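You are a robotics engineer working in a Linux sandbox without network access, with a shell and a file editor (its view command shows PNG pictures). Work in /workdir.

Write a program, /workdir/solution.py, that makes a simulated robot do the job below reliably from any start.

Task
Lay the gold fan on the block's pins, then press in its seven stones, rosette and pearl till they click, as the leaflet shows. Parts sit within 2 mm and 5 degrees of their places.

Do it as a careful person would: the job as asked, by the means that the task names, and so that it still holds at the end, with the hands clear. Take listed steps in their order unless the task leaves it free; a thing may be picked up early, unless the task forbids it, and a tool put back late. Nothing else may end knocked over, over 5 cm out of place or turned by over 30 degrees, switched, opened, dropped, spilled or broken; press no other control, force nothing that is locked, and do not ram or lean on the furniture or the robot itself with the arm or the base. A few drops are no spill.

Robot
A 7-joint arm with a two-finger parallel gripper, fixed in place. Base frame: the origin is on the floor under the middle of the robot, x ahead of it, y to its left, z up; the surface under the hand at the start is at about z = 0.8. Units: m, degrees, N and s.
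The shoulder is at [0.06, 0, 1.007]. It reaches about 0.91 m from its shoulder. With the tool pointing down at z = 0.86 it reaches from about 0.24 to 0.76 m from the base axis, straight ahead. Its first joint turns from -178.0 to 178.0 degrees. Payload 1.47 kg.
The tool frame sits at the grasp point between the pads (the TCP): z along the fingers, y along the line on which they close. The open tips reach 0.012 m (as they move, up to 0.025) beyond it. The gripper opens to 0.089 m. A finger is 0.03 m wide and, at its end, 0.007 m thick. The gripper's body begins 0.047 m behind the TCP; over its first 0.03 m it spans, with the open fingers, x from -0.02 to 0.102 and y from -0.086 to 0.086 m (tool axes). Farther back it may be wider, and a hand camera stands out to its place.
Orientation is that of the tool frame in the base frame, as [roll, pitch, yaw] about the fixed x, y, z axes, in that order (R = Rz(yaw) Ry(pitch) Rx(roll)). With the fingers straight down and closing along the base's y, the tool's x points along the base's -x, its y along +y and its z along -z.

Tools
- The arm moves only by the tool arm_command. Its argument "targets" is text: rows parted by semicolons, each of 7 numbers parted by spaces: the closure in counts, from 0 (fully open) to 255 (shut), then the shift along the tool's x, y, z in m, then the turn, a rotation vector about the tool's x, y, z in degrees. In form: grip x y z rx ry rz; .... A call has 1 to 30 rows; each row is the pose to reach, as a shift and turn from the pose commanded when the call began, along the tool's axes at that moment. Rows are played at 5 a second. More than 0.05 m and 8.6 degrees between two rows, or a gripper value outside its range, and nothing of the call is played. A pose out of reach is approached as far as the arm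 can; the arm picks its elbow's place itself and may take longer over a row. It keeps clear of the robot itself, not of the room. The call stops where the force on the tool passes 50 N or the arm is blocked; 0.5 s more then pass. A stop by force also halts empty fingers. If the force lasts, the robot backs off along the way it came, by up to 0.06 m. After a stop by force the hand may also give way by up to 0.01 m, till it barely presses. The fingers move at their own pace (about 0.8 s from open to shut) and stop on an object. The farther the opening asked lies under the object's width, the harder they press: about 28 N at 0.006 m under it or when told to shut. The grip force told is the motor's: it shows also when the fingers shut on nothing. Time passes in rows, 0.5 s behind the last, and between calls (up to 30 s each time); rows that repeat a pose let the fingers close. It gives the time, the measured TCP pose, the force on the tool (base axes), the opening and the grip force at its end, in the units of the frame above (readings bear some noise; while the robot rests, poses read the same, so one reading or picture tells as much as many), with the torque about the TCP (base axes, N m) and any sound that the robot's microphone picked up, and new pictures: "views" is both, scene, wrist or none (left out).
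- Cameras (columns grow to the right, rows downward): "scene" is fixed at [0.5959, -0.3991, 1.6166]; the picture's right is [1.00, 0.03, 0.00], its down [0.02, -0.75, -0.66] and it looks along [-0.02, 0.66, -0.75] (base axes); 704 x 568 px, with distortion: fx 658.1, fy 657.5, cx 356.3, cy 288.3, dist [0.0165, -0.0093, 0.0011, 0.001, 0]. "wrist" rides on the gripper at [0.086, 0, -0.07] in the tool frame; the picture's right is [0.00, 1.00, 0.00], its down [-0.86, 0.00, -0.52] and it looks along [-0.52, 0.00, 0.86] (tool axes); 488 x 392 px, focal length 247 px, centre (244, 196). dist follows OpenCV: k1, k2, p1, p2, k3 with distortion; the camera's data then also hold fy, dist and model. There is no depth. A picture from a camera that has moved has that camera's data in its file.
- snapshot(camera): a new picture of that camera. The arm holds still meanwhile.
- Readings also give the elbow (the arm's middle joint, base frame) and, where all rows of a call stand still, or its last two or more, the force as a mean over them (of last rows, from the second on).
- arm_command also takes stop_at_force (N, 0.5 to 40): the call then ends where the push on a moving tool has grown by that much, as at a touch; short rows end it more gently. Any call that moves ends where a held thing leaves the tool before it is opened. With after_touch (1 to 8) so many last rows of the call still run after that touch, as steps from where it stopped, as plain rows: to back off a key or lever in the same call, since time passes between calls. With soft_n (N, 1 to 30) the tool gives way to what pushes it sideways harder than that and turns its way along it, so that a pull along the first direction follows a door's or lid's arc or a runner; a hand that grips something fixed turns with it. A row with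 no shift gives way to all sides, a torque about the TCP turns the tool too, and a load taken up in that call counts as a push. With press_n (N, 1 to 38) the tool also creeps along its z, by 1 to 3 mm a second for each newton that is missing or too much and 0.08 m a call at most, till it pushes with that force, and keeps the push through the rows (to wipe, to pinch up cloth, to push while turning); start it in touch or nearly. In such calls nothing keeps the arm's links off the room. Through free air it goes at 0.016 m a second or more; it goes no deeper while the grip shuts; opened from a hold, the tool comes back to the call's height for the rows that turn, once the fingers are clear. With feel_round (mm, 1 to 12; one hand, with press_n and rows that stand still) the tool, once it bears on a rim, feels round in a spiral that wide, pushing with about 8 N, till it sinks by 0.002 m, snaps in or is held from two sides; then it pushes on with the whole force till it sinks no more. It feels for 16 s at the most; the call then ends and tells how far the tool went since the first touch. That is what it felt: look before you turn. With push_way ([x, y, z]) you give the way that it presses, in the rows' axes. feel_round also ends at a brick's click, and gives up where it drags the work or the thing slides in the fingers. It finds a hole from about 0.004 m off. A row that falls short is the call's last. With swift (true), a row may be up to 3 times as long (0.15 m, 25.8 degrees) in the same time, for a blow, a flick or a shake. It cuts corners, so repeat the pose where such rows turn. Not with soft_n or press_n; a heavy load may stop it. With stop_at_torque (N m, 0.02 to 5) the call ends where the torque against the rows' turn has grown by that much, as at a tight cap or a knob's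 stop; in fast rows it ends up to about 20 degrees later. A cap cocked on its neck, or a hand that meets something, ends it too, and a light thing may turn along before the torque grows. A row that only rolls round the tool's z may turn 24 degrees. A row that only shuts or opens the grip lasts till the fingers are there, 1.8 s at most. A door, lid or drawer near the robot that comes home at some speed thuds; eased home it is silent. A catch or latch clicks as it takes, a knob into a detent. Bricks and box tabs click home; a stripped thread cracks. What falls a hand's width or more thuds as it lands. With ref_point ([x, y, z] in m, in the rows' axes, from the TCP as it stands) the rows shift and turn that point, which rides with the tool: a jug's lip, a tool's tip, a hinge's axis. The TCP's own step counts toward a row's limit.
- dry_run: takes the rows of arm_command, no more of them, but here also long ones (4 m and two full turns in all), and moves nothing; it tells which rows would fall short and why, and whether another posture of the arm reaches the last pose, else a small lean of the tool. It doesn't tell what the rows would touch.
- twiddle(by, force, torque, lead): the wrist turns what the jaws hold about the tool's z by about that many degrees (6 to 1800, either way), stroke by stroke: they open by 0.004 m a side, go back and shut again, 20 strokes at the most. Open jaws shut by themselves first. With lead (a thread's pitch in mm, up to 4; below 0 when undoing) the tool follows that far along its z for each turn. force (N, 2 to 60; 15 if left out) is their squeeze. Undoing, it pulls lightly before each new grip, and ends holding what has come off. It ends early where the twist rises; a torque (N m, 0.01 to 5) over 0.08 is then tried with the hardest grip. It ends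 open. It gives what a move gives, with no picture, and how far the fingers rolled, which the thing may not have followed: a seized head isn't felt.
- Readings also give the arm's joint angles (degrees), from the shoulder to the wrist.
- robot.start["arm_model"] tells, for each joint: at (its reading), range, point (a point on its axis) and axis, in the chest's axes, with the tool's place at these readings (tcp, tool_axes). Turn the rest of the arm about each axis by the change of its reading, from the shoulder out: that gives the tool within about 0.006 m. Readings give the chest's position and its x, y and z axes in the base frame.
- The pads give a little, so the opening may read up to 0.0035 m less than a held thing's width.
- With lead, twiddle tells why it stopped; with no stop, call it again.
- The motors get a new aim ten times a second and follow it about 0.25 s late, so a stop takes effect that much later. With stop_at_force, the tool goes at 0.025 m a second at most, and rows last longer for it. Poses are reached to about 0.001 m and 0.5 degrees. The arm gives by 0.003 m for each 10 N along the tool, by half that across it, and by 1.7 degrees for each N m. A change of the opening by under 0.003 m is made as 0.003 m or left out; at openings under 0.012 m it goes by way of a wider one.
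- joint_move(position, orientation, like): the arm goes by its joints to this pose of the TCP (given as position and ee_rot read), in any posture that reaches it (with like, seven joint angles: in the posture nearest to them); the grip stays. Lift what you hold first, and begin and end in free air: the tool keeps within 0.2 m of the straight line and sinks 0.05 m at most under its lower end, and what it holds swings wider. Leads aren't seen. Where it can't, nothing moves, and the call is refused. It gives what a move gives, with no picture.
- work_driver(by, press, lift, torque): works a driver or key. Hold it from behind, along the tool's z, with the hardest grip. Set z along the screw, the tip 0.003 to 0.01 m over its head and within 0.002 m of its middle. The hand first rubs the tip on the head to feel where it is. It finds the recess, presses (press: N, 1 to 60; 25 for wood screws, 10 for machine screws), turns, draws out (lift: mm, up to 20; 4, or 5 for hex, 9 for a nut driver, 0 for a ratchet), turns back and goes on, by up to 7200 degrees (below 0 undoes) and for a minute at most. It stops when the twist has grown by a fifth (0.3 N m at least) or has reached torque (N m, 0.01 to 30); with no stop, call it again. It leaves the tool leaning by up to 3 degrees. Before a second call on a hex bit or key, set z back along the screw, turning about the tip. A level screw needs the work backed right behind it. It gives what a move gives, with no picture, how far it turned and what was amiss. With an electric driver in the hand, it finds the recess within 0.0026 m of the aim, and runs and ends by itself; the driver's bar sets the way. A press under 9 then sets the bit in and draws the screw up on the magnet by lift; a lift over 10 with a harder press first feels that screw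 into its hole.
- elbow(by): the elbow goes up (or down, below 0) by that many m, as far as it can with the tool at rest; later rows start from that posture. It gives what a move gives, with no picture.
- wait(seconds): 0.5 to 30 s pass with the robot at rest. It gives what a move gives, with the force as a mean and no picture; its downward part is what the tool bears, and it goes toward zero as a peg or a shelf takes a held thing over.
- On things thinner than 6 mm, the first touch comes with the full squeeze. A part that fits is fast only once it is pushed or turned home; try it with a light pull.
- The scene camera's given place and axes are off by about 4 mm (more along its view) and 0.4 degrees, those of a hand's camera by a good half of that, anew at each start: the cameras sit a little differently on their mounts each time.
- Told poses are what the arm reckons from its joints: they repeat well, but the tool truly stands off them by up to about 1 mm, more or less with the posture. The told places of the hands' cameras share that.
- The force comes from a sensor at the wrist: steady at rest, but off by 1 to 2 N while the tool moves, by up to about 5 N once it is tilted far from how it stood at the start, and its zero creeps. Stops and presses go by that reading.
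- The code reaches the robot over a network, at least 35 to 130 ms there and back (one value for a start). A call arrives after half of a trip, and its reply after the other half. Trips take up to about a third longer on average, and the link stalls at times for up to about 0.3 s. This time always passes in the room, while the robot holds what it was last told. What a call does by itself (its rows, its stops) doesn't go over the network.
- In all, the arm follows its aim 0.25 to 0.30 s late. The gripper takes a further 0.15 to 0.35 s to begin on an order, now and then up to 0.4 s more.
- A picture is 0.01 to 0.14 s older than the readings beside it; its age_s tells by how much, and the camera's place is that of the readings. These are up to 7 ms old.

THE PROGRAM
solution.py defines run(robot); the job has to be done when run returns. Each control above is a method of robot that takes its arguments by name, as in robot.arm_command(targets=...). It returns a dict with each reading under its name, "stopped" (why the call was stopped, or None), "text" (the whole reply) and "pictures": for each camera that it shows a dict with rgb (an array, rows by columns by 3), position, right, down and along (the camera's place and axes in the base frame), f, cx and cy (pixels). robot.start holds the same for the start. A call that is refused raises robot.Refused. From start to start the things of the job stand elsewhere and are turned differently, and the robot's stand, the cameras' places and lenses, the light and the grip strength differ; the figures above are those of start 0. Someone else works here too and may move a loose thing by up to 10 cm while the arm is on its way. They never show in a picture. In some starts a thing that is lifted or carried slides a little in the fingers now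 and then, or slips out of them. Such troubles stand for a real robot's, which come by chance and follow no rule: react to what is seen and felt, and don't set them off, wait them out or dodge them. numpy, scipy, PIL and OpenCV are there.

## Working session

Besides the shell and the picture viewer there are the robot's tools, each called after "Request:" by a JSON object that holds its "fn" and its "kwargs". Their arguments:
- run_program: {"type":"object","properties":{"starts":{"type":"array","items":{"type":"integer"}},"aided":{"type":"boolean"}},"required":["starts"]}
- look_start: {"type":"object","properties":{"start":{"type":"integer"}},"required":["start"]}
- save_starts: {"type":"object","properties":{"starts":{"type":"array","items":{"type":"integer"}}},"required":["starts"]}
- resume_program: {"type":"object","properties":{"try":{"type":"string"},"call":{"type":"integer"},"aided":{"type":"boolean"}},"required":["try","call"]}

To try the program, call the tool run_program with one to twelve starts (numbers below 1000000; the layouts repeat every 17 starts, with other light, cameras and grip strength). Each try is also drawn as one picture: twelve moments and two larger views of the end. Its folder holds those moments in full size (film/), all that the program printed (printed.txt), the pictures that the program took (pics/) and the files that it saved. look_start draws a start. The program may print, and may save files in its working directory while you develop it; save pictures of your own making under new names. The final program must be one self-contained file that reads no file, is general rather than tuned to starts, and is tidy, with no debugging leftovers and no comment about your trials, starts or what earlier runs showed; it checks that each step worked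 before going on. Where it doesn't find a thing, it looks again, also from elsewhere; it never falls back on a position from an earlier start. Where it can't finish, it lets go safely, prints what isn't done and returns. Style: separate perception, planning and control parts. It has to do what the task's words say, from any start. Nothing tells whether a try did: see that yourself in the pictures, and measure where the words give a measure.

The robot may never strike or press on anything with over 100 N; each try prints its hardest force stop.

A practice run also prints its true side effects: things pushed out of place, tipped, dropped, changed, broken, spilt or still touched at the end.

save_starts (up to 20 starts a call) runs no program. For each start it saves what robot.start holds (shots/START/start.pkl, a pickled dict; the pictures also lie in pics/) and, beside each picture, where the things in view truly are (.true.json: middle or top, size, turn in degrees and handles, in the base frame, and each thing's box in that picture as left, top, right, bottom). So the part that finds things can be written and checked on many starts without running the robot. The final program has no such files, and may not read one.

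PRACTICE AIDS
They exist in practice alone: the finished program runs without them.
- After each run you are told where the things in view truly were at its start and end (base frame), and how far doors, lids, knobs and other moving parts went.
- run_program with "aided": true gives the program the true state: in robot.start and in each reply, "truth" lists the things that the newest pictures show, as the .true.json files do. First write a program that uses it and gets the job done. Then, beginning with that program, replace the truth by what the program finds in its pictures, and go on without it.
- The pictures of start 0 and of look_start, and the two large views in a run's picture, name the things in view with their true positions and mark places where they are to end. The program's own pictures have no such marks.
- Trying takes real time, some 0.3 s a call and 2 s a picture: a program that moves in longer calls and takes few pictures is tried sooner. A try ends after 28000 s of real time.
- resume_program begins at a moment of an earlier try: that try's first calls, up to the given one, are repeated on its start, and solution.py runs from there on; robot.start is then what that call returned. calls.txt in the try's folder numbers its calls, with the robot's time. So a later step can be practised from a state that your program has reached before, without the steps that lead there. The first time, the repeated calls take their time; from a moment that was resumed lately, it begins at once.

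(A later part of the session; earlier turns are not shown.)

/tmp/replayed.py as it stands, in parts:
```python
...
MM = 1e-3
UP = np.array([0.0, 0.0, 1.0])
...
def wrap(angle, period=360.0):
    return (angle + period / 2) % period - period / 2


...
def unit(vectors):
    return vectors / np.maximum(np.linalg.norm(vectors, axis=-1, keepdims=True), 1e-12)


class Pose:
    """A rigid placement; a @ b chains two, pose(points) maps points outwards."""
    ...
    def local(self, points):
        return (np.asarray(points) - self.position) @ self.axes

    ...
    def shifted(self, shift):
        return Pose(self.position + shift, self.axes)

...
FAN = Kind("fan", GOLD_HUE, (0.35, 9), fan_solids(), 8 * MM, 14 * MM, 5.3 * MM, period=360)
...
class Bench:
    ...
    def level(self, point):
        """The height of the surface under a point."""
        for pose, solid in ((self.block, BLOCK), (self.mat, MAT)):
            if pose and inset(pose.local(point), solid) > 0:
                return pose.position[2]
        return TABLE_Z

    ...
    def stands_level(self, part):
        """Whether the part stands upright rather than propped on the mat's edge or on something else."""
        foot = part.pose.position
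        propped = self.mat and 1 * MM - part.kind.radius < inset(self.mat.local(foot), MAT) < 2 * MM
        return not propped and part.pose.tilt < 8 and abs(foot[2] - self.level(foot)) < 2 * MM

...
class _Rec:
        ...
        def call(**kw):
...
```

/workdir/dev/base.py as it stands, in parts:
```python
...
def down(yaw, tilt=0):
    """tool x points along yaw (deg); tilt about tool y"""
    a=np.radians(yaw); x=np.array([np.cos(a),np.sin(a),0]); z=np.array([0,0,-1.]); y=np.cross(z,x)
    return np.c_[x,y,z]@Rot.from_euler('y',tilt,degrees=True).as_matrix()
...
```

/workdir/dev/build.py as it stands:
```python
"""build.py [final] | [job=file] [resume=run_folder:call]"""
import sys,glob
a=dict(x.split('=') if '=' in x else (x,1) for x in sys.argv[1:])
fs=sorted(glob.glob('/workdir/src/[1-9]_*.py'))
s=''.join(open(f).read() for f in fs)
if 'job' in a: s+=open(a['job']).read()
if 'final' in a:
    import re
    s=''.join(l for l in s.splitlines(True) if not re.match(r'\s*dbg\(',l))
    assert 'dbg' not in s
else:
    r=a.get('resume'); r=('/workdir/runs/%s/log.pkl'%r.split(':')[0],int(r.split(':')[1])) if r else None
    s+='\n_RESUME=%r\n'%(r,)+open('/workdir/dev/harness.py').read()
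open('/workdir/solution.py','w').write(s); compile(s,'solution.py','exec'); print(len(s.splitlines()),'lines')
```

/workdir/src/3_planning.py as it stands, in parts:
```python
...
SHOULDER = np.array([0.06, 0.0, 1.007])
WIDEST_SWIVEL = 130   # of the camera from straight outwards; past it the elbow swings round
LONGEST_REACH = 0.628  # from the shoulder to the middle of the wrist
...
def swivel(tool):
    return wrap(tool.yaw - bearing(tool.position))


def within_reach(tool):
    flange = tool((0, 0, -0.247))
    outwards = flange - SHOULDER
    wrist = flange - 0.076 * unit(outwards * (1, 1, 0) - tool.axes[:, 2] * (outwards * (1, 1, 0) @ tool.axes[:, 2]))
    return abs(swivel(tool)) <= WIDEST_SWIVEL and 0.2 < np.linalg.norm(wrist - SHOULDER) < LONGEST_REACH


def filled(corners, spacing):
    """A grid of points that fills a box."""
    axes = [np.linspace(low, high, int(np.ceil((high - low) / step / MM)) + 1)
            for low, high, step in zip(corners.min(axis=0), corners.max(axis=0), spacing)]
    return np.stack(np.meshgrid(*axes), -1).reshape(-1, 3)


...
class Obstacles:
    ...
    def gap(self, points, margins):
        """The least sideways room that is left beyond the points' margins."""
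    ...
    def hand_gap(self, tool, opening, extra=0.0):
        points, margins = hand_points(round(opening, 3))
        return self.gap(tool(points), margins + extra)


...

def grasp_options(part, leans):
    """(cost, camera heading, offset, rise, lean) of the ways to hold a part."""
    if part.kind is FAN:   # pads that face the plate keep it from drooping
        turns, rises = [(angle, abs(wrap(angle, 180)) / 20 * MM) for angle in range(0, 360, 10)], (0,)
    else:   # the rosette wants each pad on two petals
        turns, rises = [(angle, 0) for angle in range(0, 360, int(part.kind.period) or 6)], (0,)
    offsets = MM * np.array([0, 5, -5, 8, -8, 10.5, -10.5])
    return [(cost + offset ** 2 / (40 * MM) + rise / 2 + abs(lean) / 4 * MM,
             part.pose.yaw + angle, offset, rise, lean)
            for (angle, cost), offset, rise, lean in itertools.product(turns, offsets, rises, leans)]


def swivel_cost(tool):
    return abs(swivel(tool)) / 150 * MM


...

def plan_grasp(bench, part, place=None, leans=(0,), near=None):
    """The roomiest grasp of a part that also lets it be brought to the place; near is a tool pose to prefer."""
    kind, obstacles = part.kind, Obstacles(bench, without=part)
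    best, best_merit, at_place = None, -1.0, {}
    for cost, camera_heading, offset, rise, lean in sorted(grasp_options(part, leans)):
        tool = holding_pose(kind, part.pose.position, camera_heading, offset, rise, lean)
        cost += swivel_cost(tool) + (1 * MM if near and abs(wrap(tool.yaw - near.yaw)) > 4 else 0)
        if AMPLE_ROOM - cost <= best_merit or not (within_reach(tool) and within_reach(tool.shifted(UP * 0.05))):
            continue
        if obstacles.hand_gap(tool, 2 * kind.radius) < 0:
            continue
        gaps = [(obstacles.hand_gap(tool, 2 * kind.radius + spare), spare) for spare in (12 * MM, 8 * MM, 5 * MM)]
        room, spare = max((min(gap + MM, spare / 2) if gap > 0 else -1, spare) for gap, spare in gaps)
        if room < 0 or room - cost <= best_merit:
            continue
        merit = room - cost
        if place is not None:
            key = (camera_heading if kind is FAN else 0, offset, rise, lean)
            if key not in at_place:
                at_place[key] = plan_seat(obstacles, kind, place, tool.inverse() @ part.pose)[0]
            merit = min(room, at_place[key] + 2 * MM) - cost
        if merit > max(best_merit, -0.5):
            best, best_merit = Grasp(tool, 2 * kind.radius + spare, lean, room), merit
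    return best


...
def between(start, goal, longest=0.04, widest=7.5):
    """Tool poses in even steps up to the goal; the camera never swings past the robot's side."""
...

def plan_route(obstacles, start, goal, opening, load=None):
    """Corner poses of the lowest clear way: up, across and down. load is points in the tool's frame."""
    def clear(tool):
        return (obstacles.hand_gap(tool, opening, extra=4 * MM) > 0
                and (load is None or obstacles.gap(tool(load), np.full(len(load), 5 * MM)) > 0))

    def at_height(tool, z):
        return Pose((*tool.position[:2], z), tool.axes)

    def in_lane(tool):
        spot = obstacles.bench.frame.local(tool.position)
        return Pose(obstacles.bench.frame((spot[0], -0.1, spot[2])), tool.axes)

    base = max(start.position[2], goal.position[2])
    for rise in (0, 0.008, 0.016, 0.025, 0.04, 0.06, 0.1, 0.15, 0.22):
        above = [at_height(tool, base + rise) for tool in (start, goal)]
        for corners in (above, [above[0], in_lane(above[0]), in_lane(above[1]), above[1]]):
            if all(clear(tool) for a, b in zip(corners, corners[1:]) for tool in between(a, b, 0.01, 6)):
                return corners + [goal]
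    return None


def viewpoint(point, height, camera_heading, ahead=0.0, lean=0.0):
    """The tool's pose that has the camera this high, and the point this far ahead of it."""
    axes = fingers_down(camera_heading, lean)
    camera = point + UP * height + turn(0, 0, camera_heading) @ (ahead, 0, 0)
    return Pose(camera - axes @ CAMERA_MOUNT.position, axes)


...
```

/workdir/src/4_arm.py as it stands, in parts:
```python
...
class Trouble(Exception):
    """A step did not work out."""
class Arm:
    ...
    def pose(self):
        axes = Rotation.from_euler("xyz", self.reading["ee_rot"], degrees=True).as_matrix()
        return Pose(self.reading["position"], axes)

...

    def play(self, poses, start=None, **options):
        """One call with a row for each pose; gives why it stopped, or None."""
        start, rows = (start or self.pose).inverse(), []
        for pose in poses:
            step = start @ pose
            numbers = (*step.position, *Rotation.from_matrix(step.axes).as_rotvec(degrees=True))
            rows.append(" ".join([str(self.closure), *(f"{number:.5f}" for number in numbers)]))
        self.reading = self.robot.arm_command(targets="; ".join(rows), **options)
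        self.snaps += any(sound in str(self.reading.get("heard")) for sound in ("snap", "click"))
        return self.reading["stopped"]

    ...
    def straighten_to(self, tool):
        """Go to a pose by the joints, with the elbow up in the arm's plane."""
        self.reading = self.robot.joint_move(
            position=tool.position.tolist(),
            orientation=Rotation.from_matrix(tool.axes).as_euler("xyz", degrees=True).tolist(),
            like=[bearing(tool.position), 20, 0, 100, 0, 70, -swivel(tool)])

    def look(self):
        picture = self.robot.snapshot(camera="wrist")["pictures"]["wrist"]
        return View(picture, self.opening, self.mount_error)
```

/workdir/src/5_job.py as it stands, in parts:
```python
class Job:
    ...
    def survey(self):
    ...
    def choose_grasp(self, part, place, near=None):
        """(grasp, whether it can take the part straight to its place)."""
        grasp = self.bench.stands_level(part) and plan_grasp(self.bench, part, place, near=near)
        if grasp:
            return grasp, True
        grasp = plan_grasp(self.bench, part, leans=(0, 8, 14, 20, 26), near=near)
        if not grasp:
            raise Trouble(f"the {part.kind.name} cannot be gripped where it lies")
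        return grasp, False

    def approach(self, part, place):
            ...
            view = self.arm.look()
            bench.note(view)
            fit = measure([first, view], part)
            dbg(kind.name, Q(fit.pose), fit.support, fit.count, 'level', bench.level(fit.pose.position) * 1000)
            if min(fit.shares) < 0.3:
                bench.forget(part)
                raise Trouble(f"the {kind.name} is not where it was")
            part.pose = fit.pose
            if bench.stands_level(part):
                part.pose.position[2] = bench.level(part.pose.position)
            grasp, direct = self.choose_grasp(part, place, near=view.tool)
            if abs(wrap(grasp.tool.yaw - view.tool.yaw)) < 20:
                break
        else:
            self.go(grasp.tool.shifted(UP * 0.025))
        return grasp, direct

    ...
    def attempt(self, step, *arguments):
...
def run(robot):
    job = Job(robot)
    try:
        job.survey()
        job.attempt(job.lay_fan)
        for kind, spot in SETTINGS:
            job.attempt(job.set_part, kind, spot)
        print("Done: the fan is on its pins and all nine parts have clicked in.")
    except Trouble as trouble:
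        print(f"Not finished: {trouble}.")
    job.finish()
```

```bash
cd /workdir; python3 - <<'EOF'
import re
p='src/3_planning.py'; s=open(p).read()
old=s[s.index('def within_reach'):s.index('def filled')]
new='''def stretch(tool):
    """The distance from the shoulder to the middle of the wrist."""
    flange = tool((0, 0, -0.247))
    outwards = (flange - SHOULDER) * (1, 1, 0)
    wrist = flange - 0.076 * unit(outwards - tool.axes[:, 2] * (outwards @ tool.axes[:, 2]))
    return np.linalg.norm(wrist - SHOULDER)


def within_reach(tool):
    return abs(swivel(tool)) <= WIDEST_SWIVEL and 0.2 < stretch(tool) < LONGEST_REACH


'''
s=s.replace(old,new)
old=s[s.index('def plan_route'):s.index('def viewpoint')]
new='''def plan_route(obstacles, start, goal, opening, load=None):
    """Corner poses of the lowest clear way: up, across and down. load is points in the tool's frame."""
    def clear(tool):
        return (stretch(tool) < max(LONGEST_REACH, stretch(start)) + 4 * MM
                and obstacles.hand_gap(tool, opening, extra=4 * MM) > 0
                and (load is None or obstacles.gap(tool(load), np.full(len(load), 5 * MM)) > 0))

    def at_least(tool, z):
        return tool.shifted(UP * max(z - tool.position[2], 0))

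    def in_lane(tool):
        spot = obstacles.bench.frame.local(tool.position)
        return Pose(obstacles.bench.frame((spot[0], -0.1, spot[2])), tool.axes)

    low, high = sorted((start.position[2], goal.position[2]))
    for rise in (0, 0.008, 0.016, 0.025, 0.04, 0.06, 0.1, 0.15, 0.22):
        above = [at_least(tool, min(high, low + 0.04) + rise) for tool in (start, goal)]
        for corners in (above, [above[0], in_lane(above[0]), in_lane(above[1]), above[1]]):
            if all(clear(tool) for a, b in zip(corners, corners[1:]) for tool in between(a, b, 0.01, 6)):
                return corners + [goal]
    return None


'''
s=s.replace(old,new)
open(p,'w').write(s)
EOF
grep -h "held" runs/01[78]_*/dbg.txt | awk '{print}' | cut -c1-110 | head -70
```

```text
[43] held [ 0.11  0.   30.99] -> [ 0.43 -0.13 30.86] 0.42 0.95 197
[61] held [ 0.39  0.   29.97] -> [ 0.34  0.02 29.96] 0.21 0.95 39
[93] held [ 5.59  0.   30.6 ] -> [ 5.67 -0.05 30.5 ] 0.31 0.81 30
[112] held [ 5.42  0.   30.45] -> [ 5.89 -0.05 30.4 ] 0.1 0.75 27
[131] held [ 5.88  0.   30.35] -> [ 5.91  0.   30.2 ] 0.46 1.0 31
[151] held [ 5.06  0.   30.77] -> [ 4.1  -0.09 30.38] 0.18 0.81 26
[174] held [ 5.37  0.   31.26] -> [ 5.47 -0.02 31.29] 0.22 0.76 19
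[193] held [ 5.15  0.   29.98] -> [ 5.37 -0.04 30.  ] 0.06 0.76 19
[212] held [-0.04  0.   26.85] -> [-1.03 -0.08 26.21] 0.09 0.63 43
[235] held [ 0.91  0.   30.55] -> [ 0.84 -0.02 30.46] 0.25 0.46 13
[29] held [ 0.85  0.   30.28] -> [ 1.24 -0.16 30.01] 0.41 0.97 208
[48] held [ 7.33  0.   29.95] -> [ 7.61 -0.05 29.91] 0.23 0.93 38
[66] held [ 5.12  0.   30.77] -> [ 5.43 -0.04 30.7 ] 0.2 0.72 26
[85] held [10.38  0.   29.49] -> [11.37  0.   29.53] 0.03 0.93 38
[105] held [ 4.74  0.   30.43] -> [ 4.45 -0.03 30.18] 0.1 0.8 24
[124] held [-4.68  0.   30.2 ] -> [-4.47  0.   30.02] 0.29 0.89 25
[142] held [ 5.21  0.   30.  ] -> [ 5.51  0.02 30.04] 0.29 0.92 23
[161] held [ 4.63  0.   30.45] -> [ 5.1  -0.03 30.68] 0.32 0.76 19
[194] held [-0.26  0.   27.  ] -> [-0.77 -0.06 26.56] 0.28 0.69 47
[216] held [-0.21  0.   29.73] -> [ 0.25  0.02 29.85] 0.23 0.36 10
[30] held [ 0.14  0.   30.72] -> [ 0.11 -0.05 30.91] 0.81 0.99 203
[49] held [ 4.09  0.   30.48] -> [ 5.51 -0.07 30.82] 0.31 0.95 38
[67] held [ 5.13  0.   29.54] -> [ 5.54 -0.04 29.55] 0.34 0.81 29
[86] held [ 4.69  0.   30.27] -> [ 4.7  -0.02 30.06] 0.27 0.74 26
[104] held [ 7.58  0.   29.93] -> [ 8.05 -0.01 29.93] 0.17 1.0 30
[130] held [ 4.46  0.   30.72] -> [ 4.79  0.   30.63] 0.14 0.87 26
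[148] held [ 4.29  0.   30.04] -> [ 4.53  0.02 29.99] 0.33 0.76 19
[166] held [ 4.43  0.   30.11] -> [ 4.96 -0.09 30.18] 0.18 0.88 23
[184] held [-0.23  0.   26.86] -> [-1.    0.01 26.31] 0.39 0.54 36
[206] held [-0.83  0.   30.23] -> [-0.75 -0.01 30.21] 0.17 0.48 13
[29] held [-0.32  0.   30.91] -> [-0.29  0.26 30.19] 0.32 0.94 198
[47] held [ 7.52  0.   30.56] -> [ 7.37  0.18 30.59] 0.24 0.82 36
[65] held [ 4.79  0.   30.36] -> [ 5.83  0.06 30.57] 0.14 0.86 31
[84] held [ 9.84  0.   30.11] -> [11.73  0.23 30.54] 0.25 0.91 39
[102] held [ 4.79  0.   30.27] -> [ 4.87  0.07 30.14] 0.35 0.9 28
[125] held [ 4.54  0.   31.15] -> [ 4.89  0.16 31.14] 0.21 0.84 26
[30] held [-1.27  0.   30.73] -> [-0.66 -0.12 30.33] 0.43 0.96 204
[62] held [-5.3   0.   30.42] -> [-5.16  0.04 30.32] 0.14 0.63 26
[80] held [ 4.49  0.   30.61] -> [ 4.8  -0.05 30.58] 0.16 0.64 23
[114] held [ 4.81  0.   30.56] -> [ 4.94 -0.05 30.37] 0.42 0.72 28
[132] held [ 5.4   0.   31.05] -> [ 5.38 -0.06 30.95] 0.1 0.81 26
[152] held [ 5.76  0.   31.24] -> [ 5.94 -0.11 31.16] 0.23 0.75 24
[170] held [ 4.96  0.   30.37] -> [ 5.08  0.05 30.48] 0.21 0.7 19
[189] held [ 5.06  0.   30.71] -> [ 5.41 -0.1  30.83] 0.08 0.88 23
[208] held [-0.14  0.   27.11] -> [-0.84 -0.07 26.6 ] 0.17 0.9 62
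[245] held [-0.29  0.   30.91] -> [-0.86 -0.07 30.61] 0.37 0.59 16
[43] held [-0.24  0.   31.12] -> [-0.65  0.07 30.81] 0.33 0.98 200
[62] held [-0.01  0.   30.66] -> [-0.06  0.02 30.53] 0.26 0.9 35
[80] held [ 4.74  0.   29.95] -> [ 5.26  0.01 30.01] 0.13 0.89 32
[99] held [ 5.21  0.   30.04] -> [ 5.79  0.02 30.02] 0.13 0.76 26
[132] held [ 5.77  0.   29.54] -> [ 5.85  0.02 29.43] 0.18 0.9 28
[152] held [ 5.03  0.   30.44] -> [ 5.47  0.01 30.39] 0.24 0.71 22
[170] held [ 5.04  0.   30.19] -> [ 5.53 -0.04 30.43] 0.02 0.83 20
[189] held [ 5.42  0.   30.19] -> [ 5.79  0.02 30.31] 0.16 0.96 24
[207] held [ 0.49  0.   27.29] -> [-0.69  0.07 26.76] 0.18 0.85 58
[230] held [ 0.26  0.   30.24] -> [-0.02  0.05 30.04] 0.27 0.68 17
```

```bash
cd /workdir; python3 - <<'EOF'
p='src/3_planning.py'; s=open(p).read()
old=s[s.index('def grasp_options'):s.index('def swivel_cost')]
new='''def grasp_options(part, rises, leans):
    """(cost, camera heading, offset, rise, lean) of the ways to hold a part."""
    if part.kind is FAN:   # pads that face the plate keep it from drooping
        turns = [(angle, abs(wrap(angle, 180)) / 20 * MM) for angle in range(0, 360, 10)]
    else:   # the rosette wants each pad on two petals
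        turns = [(angle, 0) for angle in range(0, 360, int(part.kind.period) or 6)]
    offsets = MM * np.array([0, 5, -5, 8, -8, 10.5, -10.5])
    return [(cost + offset ** 2 / (40 * MM) + rise / 2 + abs(lean) / 4 * MM,
             part.pose.yaw + angle, offset, rise, lean)
            for (angle, cost), offset, rise, lean in itertools.product(turns, offsets, rises, leans)]


'''
s=s.replace(old,new)
s=s.replace("def plan_grasp(bench, part, place=None, leans=(0,), near=None):","def plan_grasp(bench, part, place=None, rises=(0,), leans=(0,), near=None):")
s=s.replace("grasp_options(part, leans))","grasp_options(part, rises, leans))")
open(p,'w').write(s)

p='src/5_job.py'; s=open(p).read()
s=s.replace("plan_grasp(self.bench, part, leans=(0, 8, 14, 20, 26), near=near)","plan_grasp(self.bench, part, rises=(0, 2.2 * MM), leans=(0, 8, 14, 20, 26, 33), near=near)")
s=s.replace("""            if bench.stands_level(part):
                part.pose.position[2] = bench.level(part.pose.position)
""","""            if part.pose.position[2] < bench.level(part.pose.position) + 3.5 * MM:
                part.pose.position[2] = bench.level(part.pose.position)
""")
s=s.replace("""        job.survey()
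""","""        job.attempt(job.survey)
""")
open(p,'w').write(s)

p='src/4_arm.py'; s=open(p).read()
s=s.replace("""    def play(self, poses""","""    def call(self, control, **arguments):
        try:
            return getattr(self.robot, control)(**arguments)
        except self.robot.Refused as refusal:
            raise Trouble(f"the robot refused: {refusal}") from refusal

    def play(self, poses""")
s=s.replace('self.robot.arm_command(targets=','self.call("arm_command", targets=')
s=s.replace('self.robot.joint_move(\n            position','self.call(\n            "joint_move", position')
s=s.replace('self.robot.snapshot(camera="wrist")','self.call("snapshot", camera="wrist")')
open(p,'w').write(s)
EOF
python3 dev/build.py
```

```text
1508 lines
```

Request:
{"fn": "run_program", "kwargs": {"starts": [24,25,26,27,28,29,30,31,32,33,18,21]}}

```text
start 24: the program ran to its end; ended at 337 s after 205 calls; force stops 0; side effects: none; picture: runs/019_start24/film.png
truly, at the start (base frame, m): fan setting middle [0.258, 0.365, 0.807], turned -147.0 degrees; green stone middle [0.44, 0.208, 0.807], turned 78.0 degrees; blue stone middle [0.398, 0.195, 0.807], turned 101.0 degrees; purple stone middle [0.704, 0.027, 0.808], turned -46.0 degrees; red stone middle [0.62, 0.036, 0.811], turned -42.0 degrees; purple stone middle [0.393, 0.296, 0.808], turned 141.0 degrees; blue stone middle [0.528, 0.054, 0.81], turned -113.0 degrees; green stone middle [0.398, 0.254, 0.807], turned -69.0 degrees; rosette middle [0.475, 0.16, 0.809], turned -81.0 degrees; pearl middle [0.559, 0.125, 0.81], turned 177.0 degrees; pouring funnel middle [0.103, 0.6, 0.893], turned -45.0 degrees; clamp nut middle [0.17, 0.643, 0.877], turned -45.0 degrees; mould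 table middle [-0.039, 0.583, 0.907], turned -45.0 degrees
truly, at the end (base frame, m): fan setting middle [0.438, 0.353, 0.827], turned -45.0 degrees; green stone middle [0.398, 0.382, 0.83], turned 69.0 degrees; blue stone middle [0.473, 0.333, 0.83], turned 171.0 degrees; purple stone middle [0.44, 0.384, 0.831], turned -38.0 degrees; red stone middle [0.458, 0.372, 0.831], turned -2.0 degrees; purple stone middle [0.47, 0.354, 0.831], turned -144.0 degrees; blue stone middle [0.419, 0.387, 0.83], turned -128.0 degrees; green stone middle [0.467, 0.312, 0.83], turned -42.0 degrees; rosette middle [0.421, 0.336, 0.834], turned -46.0 degrees; pearl middle [0.421, 0.336, 0.844], turned -145.0 degrees; leaflet middle [0.724, 0.193, 0.933], turned -45.0 degrees; clamp nut middle [0.17, 0.643, 0.877], turned -45.0 degrees; pouring funnel middle [0.103, 0.6, 0.893], turned -45.0 degrees
truly, parts that move: left low cupboard door turns from 0 (shut) to 108 (open) degrees: 0 at the start, 0 to 0 on the way, 0 at the end; right low cupboard door turns from 0 (shut) to 108 (open) degrees: 0 at the start, 0 to 0 on the way, 0 at the end
Done: the fan is on its pins and all nine parts have clicked in.

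start 25: the program ran to its end; ended at 344 s after 207 calls; force stops 0; side effects: none; picture: runs/019_start25/film.png
truly, at the start (base frame, m): fan setting middle [0.314, 0.535, 0.807], turned -103.0 degrees; green stone middle [0.584, 0.115, 0.81], turned 163.0 degrees; blue stone middle [0.428, 0.3, 0.807], turned 137.0 degrees; purple stone middle [0.421, 0.351, 0.808], turned -150.0 degrees; red stone middle [0.606, 0.147, 0.811], turned -79.0 degrees; purple stone middle [0.479, 0.247, 0.811], turned 40.0 degrees; blue stone middle [0.625, 0.186, 0.807], turned -81.0 degrees; green stone middle [0.46, 0.319, 0.807], turned -53.0 degrees; rosette middle [0.535, 0.21, 0.809], turned -57.0 degrees; pearl middle [0.453, 0.151, 0.807], turned -152.0 degrees
truly, at the end (base frame, m): fan setting middle [0.438, 0.423, 0.827], turned -45.0 degrees; green stone middle [0.397, 0.452, 0.83], turned 177.0 degrees; blue stone middle [0.473, 0.403, 0.83], turned -165.0 degrees; purple stone middle [0.469, 0.424, 0.831], turned -87.0 degrees; red stone middle [0.458, 0.443, 0.831], turned -112.0 degrees; purple stone middle [0.439, 0.454, 0.831], turned -22.0 degrees; blue stone middle [0.418, 0.458, 0.83], turned -169.0 degrees; green stone middle [0.467, 0.382, 0.83], turned -73.0 degrees; rosette middle [0.421, 0.406, 0.834], turned -16.0 degrees; pearl middle [0.421, 0.406, 0.844], turned -118.0 degrees; leaflet middle [0.724, 0.264, 0.933], turned -45.0 degrees
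truly, parts that move: right low cupboard door turns from 0 (shut) to 108 (open) degrees: 0 at the start, 0 to 0 on the way, 0 at the end; left low cupboard door turns from 0 (shut) to 108 (open) degrees: 0 at the start, 0 to 0 on the way, 0 at the end
Done: the fan is on its pins and all nine parts have clicked in.

start 26: the program ran to its end; ended at 351 s after 209 calls; force stops 0; side effects: none; picture: runs/019_start26/film.png
truly, at the start (base frame, m): fan setting middle [0.328, 0.338, 0.807], turned -47.0 degrees; green stone middle [0.624, 0.062, 0.807], turned 25.0 degrees; blue stone middle [0.353, 0.521, 0.807], turned -99.0 degrees; purple stone middle [0.592, 0.116, 0.811], turned -35.0 degrees; red stone middle [0.283, 0.275, 0.807], turned -20.0 degrees; purple stone middle [0.55, 0.175, 0.811], turned -58.0 degrees; blue stone middle [0.662, 0.03, 0.807], turned -62.0 degrees; green stone middle [0.432, 0.34, 0.807], turned 36.0 degrees; rosette middle [0.534, 0.248, 0.809], turned -39.0 degrees; pearl middle [0.643, 0.17, 0.807], turned 71.0 degrees; pouring funnel middle [0.103, 0.671, 0.893], turned -45.0 degrees; clamp nut middle [0.17, 0.714, 0.877], turned -45.0 degrees; mould table middle [-0.039, 0.654, 0.907], turned -45.0 degrees
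truly, at the end (base frame, m): fan setting middle [0.438, 0.423, 0.827], turned -45.0 degrees; green stone middle [0.397, 0.452, 0.83], turned 45.0 degrees; blue stone middle [0.418, 0.458, 0.83], turned 11.0 degrees; purple stone middle [0.439, 0.454, 0.831], turned -79.0 degrees; red stone middle [0.457, 0.443, 0.831], turned -24.0 degrees; purple stone middle [0.469, 0.425, 0.831], turned 47.0 degrees; blue stone middle [0.472, 0.403, 0.83], turned 37.0 degrees; green stone middle [0.467, 0.382, 0.83], turned 50.0 degrees; rosette middle [0.42, 0.406, 0.834], turned 45.0 degrees; pearl middle [0.42, 0.406, 0.844], turned -137.0 degrees; leaflet middle [0.724, 0.264, 0.933], turned -45.0 degrees; clamp nut middle [0.17, 0.714, 0.877], turned -45.0 degrees; pouring funnel middle [0.103, 0.671, 0.893], turned -45.0 degrees
truly, parts that move: left low cupboard door turns from 0 (shut) to 108 (open) degrees: 0 at the start, 0 to 0 on the way, 0 at the end; right low cupboard door turns from 0 (shut) to 108 (open) degrees: 0 at the start, 0 to 0 on the way, 0 at the end
Done: the fan is on its pins and all nine parts have clicked in.

start 27: the program ran to its end; ended at 406 s after 237 calls; force stops 0; side effects: none; picture: runs/019_start27/film.png
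truly, at the start (base frame, m): fan setting middle [0.366, 0.399, 0.807], turned -19.0 degrees; green stone middle [0.451, 0.213, 0.807], turned 130.0 degrees; blue stone middle [0.661, 0.054, 0.807], turned -19.0 degrees; purple stone middle [0.664, 0.212, 0.809], turned 6.0 degrees; red stone middle [0.511, 0.148, 0.808], turned 153.0 degrees; purple stone middle [0.463, 0.331, 0.808], turned 30.0 degrees; blue stone middle [0.718, 0.087, 0.807], turned -118.0 degrees; green stone middle [0.52, 0.279, 0.81], turned 67.0 degrees; rosette middle [0.473, 0.254, 0.809], turned -139.0 degrees; pearl middle [0.571, 0.199, 0.81], turned -85.0 degrees; leaflet middle [0.759, 0.299, 0.933], turned -45.0 degrees
truly, at the end (base frame, m): fan setting middle [0.473, 0.459, 0.827], turned -45.0 degrees; green stone middle [0.432, 0.488, 0.83], turned 121.0 degrees; blue stone middle [0.453, 0.494, 0.83], turned -21.0 degrees; purple stone middle [0.474, 0.491, 0.831], turned 68.0 degrees; red stone middle [0.492, 0.479, 0.831], turned 180.0 degrees; purple stone middle [0.504, 0.461, 0.831], turned 111.0 degrees; blue stone middle [0.508, 0.439, 0.83], turned -25.0 degrees; green stone middle [0.502, 0.418, 0.83], turned 108.0 degrees; rosette middle [0.456, 0.442, 0.834], turned -134.0 degrees; pearl middle [0.456, 0.442, 0.844], turned -57.0 degrees; leaflet middle [0.759, 0.299, 0.933], turned -45.0 degrees; clamp nut middle [0.205, 0.749, 0.877], turned -45.0 degrees; pouring funnel middle [0.138, 0.706, 0.893], turned -45.0 degrees
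truly, parts that move: left low cupboard door turns from 0 (shut) to 108 (open) degrees: 0 at the start, 0 to 0 on the way, 0 at the end; right low cupboard door turns from 0 (shut) to 108 (open) degrees: 0 at the start, 0 to 0 on the way, 0 at the end
Trying again: the fingers closed to 0 mm instead of on the blue stone.
Trying again: the blue stone is not where it was.
Done: the fan is on its pins and all nine parts have clicked in.

start 28: the program ran to its end; ended at 422 s after 247 calls; force stops 0; side effects: none; picture: runs/019_start28/film.png
truly, at the start (base frame, m): fan setting middle [0.301, 0.459, 0.807], turned -75.0 degrees; green stone middle [0.572, 0.217, 0.81], turned 77.0 degrees; blue stone middle [0.677, 0.134, 0.807], turned 109.0 degrees; purple stone middle [0.569, 0.086, 0.808], turned -4.0 degrees; red stone middle [0.538, 0.25, 0.811], turned 99.0 degrees; purple stone middle [0.458, 0.284, 0.811], turned 98.0 degrees; blue stone middle [0.623, 0.092, 0.807], turned -52.0 degrees; green stone middle [0.414, 0.358, 0.807], turned 157.0 degrees; rosette middle [0.528, 0.146, 0.806], turned 14.0 degrees; pearl middle [0.507, 0.274, 0.81], turned -16.0 degrees; leaflet middle [0.724, 0.335, 0.933], turned -45.0 degrees
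truly, at the end (base frame, m): fan setting middle [0.437, 0.494, 0.827], turned -45.0 degrees; green stone middle [0.397, 0.523, 0.83], turned 97.0 degrees; blue stone middle [0.472, 0.474, 0.83], turned -163.0 degrees; purple stone middle [0.439, 0.525, 0.831], turned -48.0 degrees; red stone middle [0.457, 0.514, 0.831], turned 151.0 degrees; purple stone middle [0.469, 0.495, 0.831], turned -151.0 degrees; blue stone middle [0.418, 0.529, 0.83], turned -74.0 degrees; green stone middle [0.467, 0.453, 0.83], turned 177.0 degrees; rosette middle [0.42, 0.477, 0.834], turned 16.0 degrees; pearl middle [0.42, 0.477, 0.844], turned 6.0 degrees; leaflet middle [0.724, 0.335, 0.933], turned -45.0 degrees; pouring funnel middle [0.103, 0.742, 0.893], turned -45.0 degrees
truly, parts that move: left low cupboard door turns from 0 (shut) to 108 (open) degrees: 0 at the start, 0 to 0 on the way, 0 at the end; right low cupboard door turns from 0 (shut) to 108 (open) degrees: 0 at the start, 0 to 0 on the way, 0 at the end
Trying again: the arm was stopped: stopped in row 6: the held thing left the tool; the commanded pose is now the measured one.
Trying again: the fingers closed to 0 mm instead of on the green stone.
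Trying again: the green stone is not where it was.
Trying again: the green stone is not where it was.
Trying again: the green stone is not where it was.
Done: the fan is on its pins and all nine parts have clicked in.

start 29: the program ran to its end; ended at 394 s after 224 calls; force stops 0; side effects: none; picture: runs/019_start29/film.png
truly, at the start (base frame, m): fan setting middle [0.266, 0.232, 0.807], turned -174.0 degrees; green stone middle [0.515, -0.001, 0.807], turned 6.0 degrees; blue stone middle [0.341, 0.401, 0.807], turned 40.0 degrees; purple stone middle [0.582, -0.042, 0.808], turned 1.0 degrees; red stone middle [0.53, 0.137, 0.811], turned 93.0 degrees; purple stone middle [0.489, 0.4, 0.808], turned 175.0 degrees; blue stone middle [0.437, 0.076, 0.807], turned -102.0 degrees; green stone middle [0.653, -0.004, 0.807], turned -62.0 degrees; rosette middle [0.71, -0.024, 0.806], turned 132.0 degrees; pearl middle [0.692, 0.018, 0.807], turned -167.0 degrees; leaflet middle [0.719, 0.197, 0.933], turned -44.0 degrees
truly, at the end (base frame, m): fan setting middle [0.438, 0.353, 0.827], turned -45.0 degrees; green stone middle [0.467, 0.312, 0.83], turned 78.0 degrees; blue stone middle [0.472, 0.333, 0.83], turned 169.0 degrees; purple stone middle [0.439, 0.384, 0.831], turned -26.0 degrees; red stone middle [0.457, 0.372, 0.831], turned 120.0 degrees; purple stone middle [0.469, 0.354, 0.831], turned -104.0 degrees; blue stone middle [0.418, 0.387, 0.83], turned -122.0 degrees; green stone middle [0.397, 0.382, 0.83], turned -42.0 degrees; rosette middle [0.42, 0.336, 0.834], turned -166.0 degrees; pearl middle [0.42, 0.336, 0.844], turned -111.0 degrees; leaflet middle [0.719, 0.197, 0.933], turned -44.0 degrees
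truly, parts that move: left low cupboard door turns from 0 (shut) to 108 (open) degrees: 0 at the start, 0 to 0 on the way, 0 at the end; right low cupboard door turns from 0 (shut) to 108 (open) degrees: 0 at the start, 0 to 0 on the way, 0 at the end
Done: the fan is on its pins and all nine parts have clicked in.

start 30: the program ran to its end; ended at 487 s after 310 calls; force stops 0; side effects: none; picture: runs/019_start30/film.png
truly, at the start (base frame, m): fan setting middle [0.341, 0.481, 0.807], turned 173.0 degrees; green stone middle [0.519, 0.316, 0.81], turned -95.0 degrees; blue stone middle [0.408, 0.302, 0.807], turned 157.0 degrees; purple stone middle [0.553, 0.286, 0.811], turned -14.0 degrees; red stone middle [0.698, 0.139, 0.808], turned -112.0 degrees; purple stone middle [0.632, 0.139, 0.808], turned 156.0 degrees; blue stone middle [0.657, 0.223, 0.807], turned 49.0 degrees; green stone middle [0.452, 0.367, 0.81], turned -113.0 degrees; rosette middle [0.522, 0.209, 0.806], turned -122.0 degrees; pearl middle [0.404, 0.36, 0.808], turned 176.0 degrees
truly, at the end (base frame, m): fan setting middle [0.439, 0.565, 0.827], turned -45.0 degrees; green stone middle [0.519, 0.316, 0.81], turned -95.0 degrees; blue stone middle [0.408, 0.302, 0.807], turned 157.0 degrees; purple stone middle [0.553, 0.286, 0.811], turned -14.0 degrees; red stone middle [0.586, 0.247, 0.811], turned -106.0 degrees; purple stone middle [0.632, 0.139, 0.808], turned 156.0 degrees; blue stone middle [0.657, 0.223, 0.807], turned 49.0 degrees; green stone middle [0.452, 0.367, 0.81], turned -113.0 degrees; rosette middle [0.522, 0.209, 0.806], turned -122.0 degrees; pearl middle [0.404, 0.36, 0.808], turned 176.0 degrees; leaflet middle [0.709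, 0.407, 0.933], turned -46.0 degrees
truly, parts that move: left low cupboard door turns from 0 (shut) to 108 (open) degrees: 0 at the start, 0 to 0 on the way, 0 at the end; right low cupboard door turns from 0 (shut) to 108 (open) degrees: 0 at the start, 0 to 0 on the way, 0 at the end
Trying again: the fan is not where it was.
Trying again: the red stone could not be taken up well.
Trying again: the red stone could not be taken up well.
Trying again: the red stone could not be taken up well.
Trying again: the red stone could not be taken up well.
Trying again: the red stone could not be taken up well.
Trying again: the red stone could not be taken up well.
Not finished: too many tries.

start 31: the program ran to its end; ended at 370 s after 224 calls; force stops 0; side effects: none; picture: runs/019_start31/film.png
truly, at the start (base frame, m): fan setting middle [0.285, 0.336, 0.807], turned -155.0 degrees; green stone middle [0.518, 0.123, 0.81], turned -39.0 degrees; blue stone middle [0.744, -0.02, 0.807], turned -77.0 degrees; purple stone middle [0.658, -0.01, 0.808], turned 58.0 degrees; red stone middle [0.484, 0.047, 0.808], turned 89.0 degrees; purple stone middle [0.533, 0.007, 0.808], turned -159.0 degrees; blue stone middle [0.591, 0.042, 0.81], turned 26.0 degrees; green stone middle [0.374, 0.292, 0.807], turned 120.0 degrees; rosette middle [0.471, 0.229, 0.808], turned -1.0 degrees; pearl middle [0.582, -0.053, 0.807], turned -147.0 degrees; leaflet middle [0.724, 0.193, 0.933], turned -45.0 degrees
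truly, at the end (base frame, m): fan setting middle [0.438, 0.353, 0.827], turned -45.0 degrees; green stone middle [0.397, 0.382, 0.83], turned -21.0 degrees; blue stone middle [0.418, 0.388, 0.83], turned -76.0 degrees; purple stone middle [0.44, 0.384, 0.831], turned 24.0 degrees; red stone middle [0.458, 0.372, 0.831], turned 127.0 degrees; purple stone middle [0.47, 0.354, 0.831], turned -44.0 degrees; blue stone middle [0.473, 0.333, 0.83], turned 118.0 degrees; green stone middle [0.467, 0.312, 0.83], turned 146.0 degrees; rosette middle [0.421, 0.336, 0.834], turned -45.0 degrees; pearl middle [0.421, 0.336, 0.844], turned -94.0 degrees; leaflet middle [0.724, 0.193, 0.933], turned -45.0 degrees; clamp nut middle [0.17, 0.643, 0.877], turned -45.0 degrees; pouring funnel middle [0.103, 0.6, 0.893], turned -45.0 degrees
truly, parts that move: left low cupboard door turns from 0 (shut) to 108 (open) degrees: 0 at the start, 0 to 0 on the way, 0 at the end; right low cupboard door turns from 0 (shut) to 108 (open) degrees: 0 at the start, 0 to 0 on the way, 0 at the end
Done: the fan is on its pins and all nine parts have clicked in.

start 32: the program ran to its end; ended at 357 s after 210 calls; force stops 0; side effects: none; picture: runs/019_start32/film.png
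truly, at the start (base frame, m): fan setting middle [0.282, 0.428, 0.807], turned 126.0 degrees; green stone middle [0.59, 0.097, 0.807], turned 119.0 degrees; blue stone middle [0.365, 0.218, 0.807], turned 75.0 degrees; purple stone middle [0.638, 0.124, 0.808], turned -73.0 degrees; red stone middle [0.42, 0.323, 0.811], turned 58.0 degrees; purple stone middle [0.621, 0.179, 0.808], turned 2.0 degrees; blue stone middle [0.421, 0.174, 0.807], turned -34.0 degrees; green stone middle [0.509, 0.277, 0.81], turned -133.0 degrees; rosette middle [0.353, 0.338, 0.806], turned 57.0 degrees; pearl middle [0.469, 0.268, 0.81], turned 172.0 degrees; leaflet middle [0.639, 0.351, 0.933], turned -46.0 degrees
truly, at the end (base frame, m): fan setting middle [0.367, 0.495, 0.827], turned -45.0 degrees; green stone middle [0.327, 0.524, 0.83], turned 127.0 degrees; blue stone middle [0.402, 0.475, 0.83], turned 121.0 degrees; purple stone middle [0.369, 0.526, 0.831], turned 79.0 degrees; red stone middle [0.387, 0.515, 0.831], turned 73.0 degrees; purple stone middle [0.399, 0.497, 0.831], turned -8.0 degrees; blue stone middle [0.347, 0.53, 0.83], turned -67.0 degrees; green stone middle [0.396, 0.454, 0.83], turned -58.0 degrees; rosette middle [0.35, 0.478, 0.834], turned 135.0 degrees; pearl middle [0.35, 0.478, 0.844], turned -167.0 degrees; leaflet middle [0.639, 0.351, 0.933], turned -46.0 degrees
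truly, parts that move: left low cupboard door turns from 0 (shut) to 108 (open) degrees: 0 at the start, 0 to 0 on the way, 0 at the end; right low cupboard door turns from 0 (shut) to 108 (open) degrees: 0 at the start, 0 to 0 on the way, 0 at the end
Done: the fan is on its pins and all nine parts have clicked in.

start 33: the program ran to its end; ended at 353 s after 223 calls; force stops 0; side effects: none; picture: runs/019_start33/film.png
truly, at the start (base frame, m): fan setting middle [0.232, 0.404, 0.807], turned -17.0 degrees; green stone middle [0.48, 0.181, 0.81], turned 117.0 degrees; blue stone middle [0.433, 0.12, 0.809], turned -7.0 degrees; purple stone middle [0.62, 0.012, 0.808], turned -7.0 degrees; red stone middle [0.618, 0.072, 0.808], turned -57.0 degrees; purple stone middle [0.375, 0.294, 0.808], turned 18.0 degrees; blue stone middle [0.527, 0.08, 0.81], turned 142.0 degrees; green stone middle [0.468, 0.253, 0.81], turned -137.0 degrees; rosette middle [0.427, 0.201, 0.809], turned -117.0 degrees; pearl middle [0.426, 0.264, 0.81], turned 83.0 degrees; leaflet middle [0.653, 0.264, 0.933], turned -45.0 degrees
truly, at the end (base frame, m): fan setting middle [0.367, 0.423, 0.827], turned -45.0 degrees; green stone middle [0.327, 0.453, 0.83], turned 140.0 degrees; blue stone middle [0.402, 0.403, 0.83], turned 80.0 degrees; purple stone middle [0.369, 0.455, 0.831], turned -49.0 degrees; red stone middle [0.387, 0.443, 0.831], turned 6.0 degrees; purple stone middle [0.399, 0.425, 0.831], turned 98.0 degrees; blue stone middle [0.348, 0.458, 0.83], turned 121.0 degrees; green stone middle [0.396, 0.382, 0.83], turned -64.0 degrees; rosette middle [0.35, 0.406, 0.834], turned -106.0 degrees; pearl middle [0.35, 0.406, 0.844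], turned 136.0 degrees; leaflet middle [0.653, 0.264, 0.933], turned -45.0 degrees; clamp nut middle [0.099, 0.714, 0.877], turned -45.0 degrees; pouring funnel middle [0.032, 0.671, 0.893], turned -45.0 degrees
truly, parts that move: left low cupboard door turns from 0 (shut) to 108 (open) degrees: 0 at the start, 0 to 0 on the way, 0 at the end; right low cupboard door turns from 0 (shut) to 108 (open) degrees: 0 at the start, 0 to 0 on the way, 0 at the end
Done: the fan is on its pins and all nine parts have clicked in.

start 18: the program ran to its end; ended at 384 s after 236 calls; force stops 0; side effects: none; picture: runs/019_start18/film.png
truly, at the start (base frame, m): fan setting middle [0.431, 0.565, 0.807], turned -23.0 degrees; green stone middle [0.695, 0.033, 0.807], turned -55.0 degrees; blue stone middle [0.434, 0.338, 0.807], turned 33.0 degrees; purple stone middle [0.695, 0.22, 0.811], turned -36.0 degrees; red stone middle [0.746, 0.056, 0.808], turned -33.0 degrees; purple stone middle [0.681, 0.269, 0.808], turned 4.0 degrees; blue stone middle [0.527, 0.354, 0.807], turned 8.0 degrees; green stone middle [0.624, 0.294, 0.81], turned 49.0 degrees; rosette middle [0.81, 0.069, 0.806], turned -60.0 degrees; pearl middle [0.607, 0.26, 0.81], turned 68.0 degrees
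truly, at the end (base frame, m): fan setting middle [0.545, 0.459, 0.827], turned -45.0 degrees; green stone middle [0.504, 0.488, 0.83], turned -41.0 degrees; blue stone middle [0.525, 0.494, 0.83], turned -20.0 degrees; purple stone middle [0.546, 0.49, 0.831], turned -63.0 degrees; red stone middle [0.564, 0.479, 0.831], turned 1.0 degrees; purple stone middle [0.576, 0.461, 0.831], turned -142.0 degrees; blue stone middle [0.579, 0.439, 0.83], turned 71.0 degrees; green stone middle [0.574, 0.418, 0.83], turned 137.0 degrees; rosette middle [0.528, 0.442, 0.834], turned -22.0 degrees; pearl middle [0.528, 0.442, 0.844], turned 90.0 degrees; leaflet middle [0.83, 0.299, 0.933], turned -45.0 degrees; clamp nut middle [0.276, 0.749, 0.877], turned -45.0 degrees; pouring funnel middle [0.209, 0.706, 0.893], turned -45.0 degrees
truly, parts that move: left low cupboard door turns from 0 (shut) to 108 (open) degrees: 0 at the start, 0 to 0 on the way, 0 at the end; right low cupboard door turns from 0 (shut) to 108 (open) degrees: 0 at the start, 0 to 0 on the way, 0 at the end
Done: the fan is on its pins and all nine parts have clicked in.

start 21: the program ran to its end; ended at 387 s after 238 calls; force stops 0; side effects: none; picture: runs/019_start21/film.png
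truly, at the start (base frame, m): fan setting middle [0.354, 0.511, 0.807], turned -51.0 degrees; green stone middle [0.588, 0.361, 0.807], turned -162.0 degrees; blue stone middle [0.493, 0.422, 0.807], turned 131.0 degrees; purple stone middle [0.528, 0.392, 0.811], turned -87.0 degrees; red stone middle [0.414, 0.351, 0.808], turned -105.0 degrees; purple stone middle [0.576, 0.288, 0.811], turned 138.0 degrees; blue stone middle [0.317, 0.411, 0.807], turned 125.0 degrees; green stone middle [0.5, 0.224, 0.807], turned 129.0 degrees; rosette middle [0.554, 0.184, 0.806], turned 93.0 degrees; pearl middle [0.724, 0.219, 0.807], turned 163.0 degrees; pouring funnel middle [0.138, 0.777, 0.893], turned -45.0 degrees
truly, at the end (base frame, m): fan setting middle [0.473, 0.529, 0.827], turned -45.0 degrees; green stone middle [0.502, 0.488, 0.83], turned -61.0 degrees; blue stone middle [0.508, 0.509, 0.83], turned 159.0 degrees; purple stone middle [0.504, 0.531, 0.831], turned -54.0 degrees; red stone middle [0.492, 0.549, 0.831], turned -96.0 degrees; purple stone middle [0.474, 0.561, 0.831], turned 117.0 degrees; blue stone middle [0.453, 0.564, 0.83], turned 66.0 degrees; green stone middle [0.432, 0.558, 0.83], turned 121.0 degrees; rosette middle [0.456, 0.512, 0.834], turned 105.0 degrees; pearl middle [0.456, 0.512, 0.844], turned -101.0 degrees; leaflet middle [0.759, 0.37, 0.933], turned -45.0 degrees; clamp nut middle [0.205, 0.82, 0.877], turned -45.0 degrees; pouring funnel middle [0.138, 0.777, 0.893], turned -45.0 degrees
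truly, parts that move: left low cupboard door turns from 0 (shut) to 108 (open) degrees: 0 at the start, 0 to 0 on the way, 0 at the end; right low cupboard door turns from 0 (shut) to 108 (open) degrees: 0 at the start, 0 to 0 on the way, 0 at the end
Trying again: there is no room for the hand.
Trying again: there is no room for the hand.
Done: the fan is on its pins and all nine parts have clicked in.
```

```bash
cd /workdir; echo ---30; head -22 runs/019_start30/dbg.txt | cut -c1-170; echo ---18; grep -A12 -n "rosette" runs/019_start18/dbg.txt | cut -c1-170 | head -24; echo ---21; grep -B4 -A3 trouble runs/019_start21/dbg.txt | cut -c1-170; echo ---27; grep -B4 -A3 trouble runs/019_start27/dbg.txt | cut -c1-170;  echo ---28; grep -B4 -A3 trouble runs/019_start28/dbg.txt | cut -c1-170
```

```text
---30
[13] mount [ 0.32 -0.49  4.48] 0.35 [0.99, 1.0, 0.99] [342.89 505.25 800.   173.22   0.12]
[15] block [454.13 582.06 820.   134.97   0.  ] 0.88 415
[15] leaflet [312.9    8.25 -20.  ] mat [249.72 -82.77 -17.  ] [('fan', 1.0), ('blu', 1.3), ('gre', 1.5), ('gre', 0.8), ('pea', 1.1), ('pur', 1.3), ('pur', 1.5), ('blu', 
[20] fan [342.9  505.42 800.18   0.54  -0.04 173.19] 0.57 299 level 800.0
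[20] trouble
[31] fan [368.91 461.8  800.34   0.51   0.06 175.23] 0.99 521 level 800.0
[31] grasp [368.91 461.8  830.6   -4.77   0.  ] 28.0 6.0 [ 0.   0.  30.6]
[40] held [ 0.36  0.   30.61] -> [ 0.72 -0.17 29.93] 0.72 0.97 215
[42] fan high 0.47
[45] fan off [ 0.4   0.57  0.13 -0.    0.16] 0.97 211
[50] red stone [696.78 139.43 799.63   0.     0.     0.  ] 0.95 157 level 800.0
[50] grasp [696.78 139.43 830.08  12.     0.  ] 31.0 6.0 [ 0.    0.   30.08]
[55] spot [584.9  246.25 803.    -0.01   0.  ]
[64] red stone [584.92 247.38 802.44   0.     0.    -0.01] 0.73 121 level 803.0
[64] grasp [584.92 247.38 833.08  23.99   0.  ] 31.0 6.0 [ 0.    0.   30.08]
[69] spot [584.9  246.25 803.    -0.02   0.  ]
[78] red stone [584.81 247.23 802.44   0.     0.    -0.02] 0.75 124 level 803.0
[78] grasp [584.81 247.23 833.08  23.98   0.  ] 31.0 6.0 [ 0.    0.   30.08]
[83] spot [584.9  246.25 803.    -0.03   0.  ]
[87] trouble
[94] red stone [584.75 246.38 802.53   0.     0.    -0.03] 0.66 109 level 803.0
[94] grasp [584.75 246.38 833.08  23.97   0.  ] 31.0 6.0 [ 0.    0.   30.08]
---18
54:[185] rosette [810.2   70.22 801.34   0.     0.     0.48] 0.56 75 level 800.0
55-[185] grasp [804.22  70.17 829.61   0.48  14.  ] 44.0 6.0 [-1.36  0.   30.18]
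56-[190] spot [711.9  162.44 803.     0.43   0.  ]
57:[199] rosette [712.01 162.83 803.91   0.     0.     0.52] 0.6 80 level 803.0
58-[199] grasp [712.01 162.83 829.72   0.52   0.  ] 44.0 6.0 [ 0.    0.   26.72]
59-[208] held [ 0.72  0.   27.  ] -> [-0.27 -0.06 26.55] 0.07 0.81 54
60-[208] fan [-0.24  0.29 -0.02] 0.12 0.84 142
61-[210] high 0.35 [-0.3, -0.6, 1.4]
62-[216] push 24 0.48 -0.62 1 [-1.5, -1.7, 3.5]
63-[222] pearl [605.99 261.81 802.52   0.     0.     0.  ] 0.76 88 level 803.0
64-[222] grasp [605.99 261.81 833.09  24.     0.  ] 26.0 6.0 [ 0.    0.   30.09]
65-[230] held [ 0.59  0.   30.49] -> [ 0.78 -0.06 30.44] 0.08 0.81 22
66-[230] fan [ 0.07  0.36 -0.04] 0.26 0.91 150
67-[232] high 0.35 [-0.4, -0.5, 0.5]
68-[233] pressed [ 0.4  -0.32  0.36] 1 [-2.3, -1.2, 1.4] stopped in row 13: the force o
---21
[31] fan high 0.49
[34] fan off [-0.22  0.11  0.97 -0.15  0.49] 0.97 204
[39] red stone [414.02 351.09 799.06   0.     0.     0.  ] 0.7 111 level 800.0
[39] grasp [408.07 345.74 830.08  42.     0.  ] 31.0 6.0 [ 8.    0.   30.08]
[44] trouble
[45] spot [424.32 380.98 800.    -0.01   0.  ]
[54] red stone [424.79 381.18 798.78   0.     0.    -0.01] 0.85 136 level 800.0
[54] grasp [419.44 375.24 830.08  47.99   0.  ] 31.0 6.0 [ 8.   -0.   30.08]
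[59] trouble
[60] spot [424.32 380.98 800.    -0.04   0.  ]
[69] red stone [424.79 380.36 798.53   0.     0.    -0.04] 0.91 144 level 800.0
[69] grasp [419.44 374.42 830.08  47.96   0.  ] 31.0 6.0 [ 8.   -0.   30.08]
---27
[120] high 0.27 [-0.1, -0.1, 0.1]
[121] pressed [-0.16 -0.77  0.35] 1 [-0.3, -0.2, 0.4] stopped in row 12: the force o
[129] blue stone [662.15  54.45 799.1    0.     0.     0.  ] 0.89 116 level 800.0
[129] grasp [657.18  53.92 830.1    6.     0.  ] 27.0 6.0 [ 5.   0.  30.1]
[132] trouble
[137] trouble
[146] blue stone [761.07  44.69 799.75   0.     0.     0.  ] 0.79 103 level 800.0
[146] grasp [750.63  43.59 830.1    6.     0.  ] 27.0 6.0 [10.5 -0.  30.1]
[155] held [10.02  0.   29.76] -> [10.28  0.08 29.59] 0.27 0.83 30
---28
[15] block [454.54 511.88 820.   134.97   0.  ] 0.87 429
[15] leaflet [325.45  19.43 -20.  ] mat [249.6  -82.55 -17.  ] [('fan', 1.0), ('red', 2.0), ('pur', 1.1), ('gre', 1.2), ('pea', 1.9), ('pur', 1.4), ('blu', 1.3), ('blu', 
[21] fan [276.85 452.59 800.22  -0.12   0.05 -75.09] 0.98 477 level 800.0
[21] grasp [276.85 452.59 830.6  104.91   0.  ] 28.0 6.0 [ 0.   0.  30.6]
[27] trouble
[36] fan [300.21 454.26 800.33  -0.48   0.08 -69.76] 0.97 472 level 800.0
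[36] grasp [300.21 454.26 830.6  110.24   0.  ] 28.0 6.0 [ 0.   0.  30.6]
[44] held [-0.67  0.   30.81] -> [-0.39 -0.49 32.46] 1.56 0.95 132
--
[159] high -0.31 [0.1, 0.2, 1.1]
[160] pressed [ 0.35 -0.61 -2.55] 1 [0.0, 0.3, 1.3] stopped in row 14: the force o
[167] green stone [570.2  216.99 801.89   0.     0.     0.  ] 0.45 50 level 803.0
[167] grasp [565.63 214.96 833.08  24.     0.  ] 25.0 6.0 [ 5.   -0.   30.08]
[170] trouble
[175] trouble
[180] trouble
[185] trouble
[192] green stone [598.12 229.75 801.37   0.     0.     0.  ] 0.5 56 level 803.0
[192] grasp [593.23 228.71 833.08  12.     0.  ] 25.0 4.4 [ 5.    0.   30.08]
[201] held [ 4.69  0.   29.85] -> [ 5.07  0.03 30.03] 0.15 0.79 19
```

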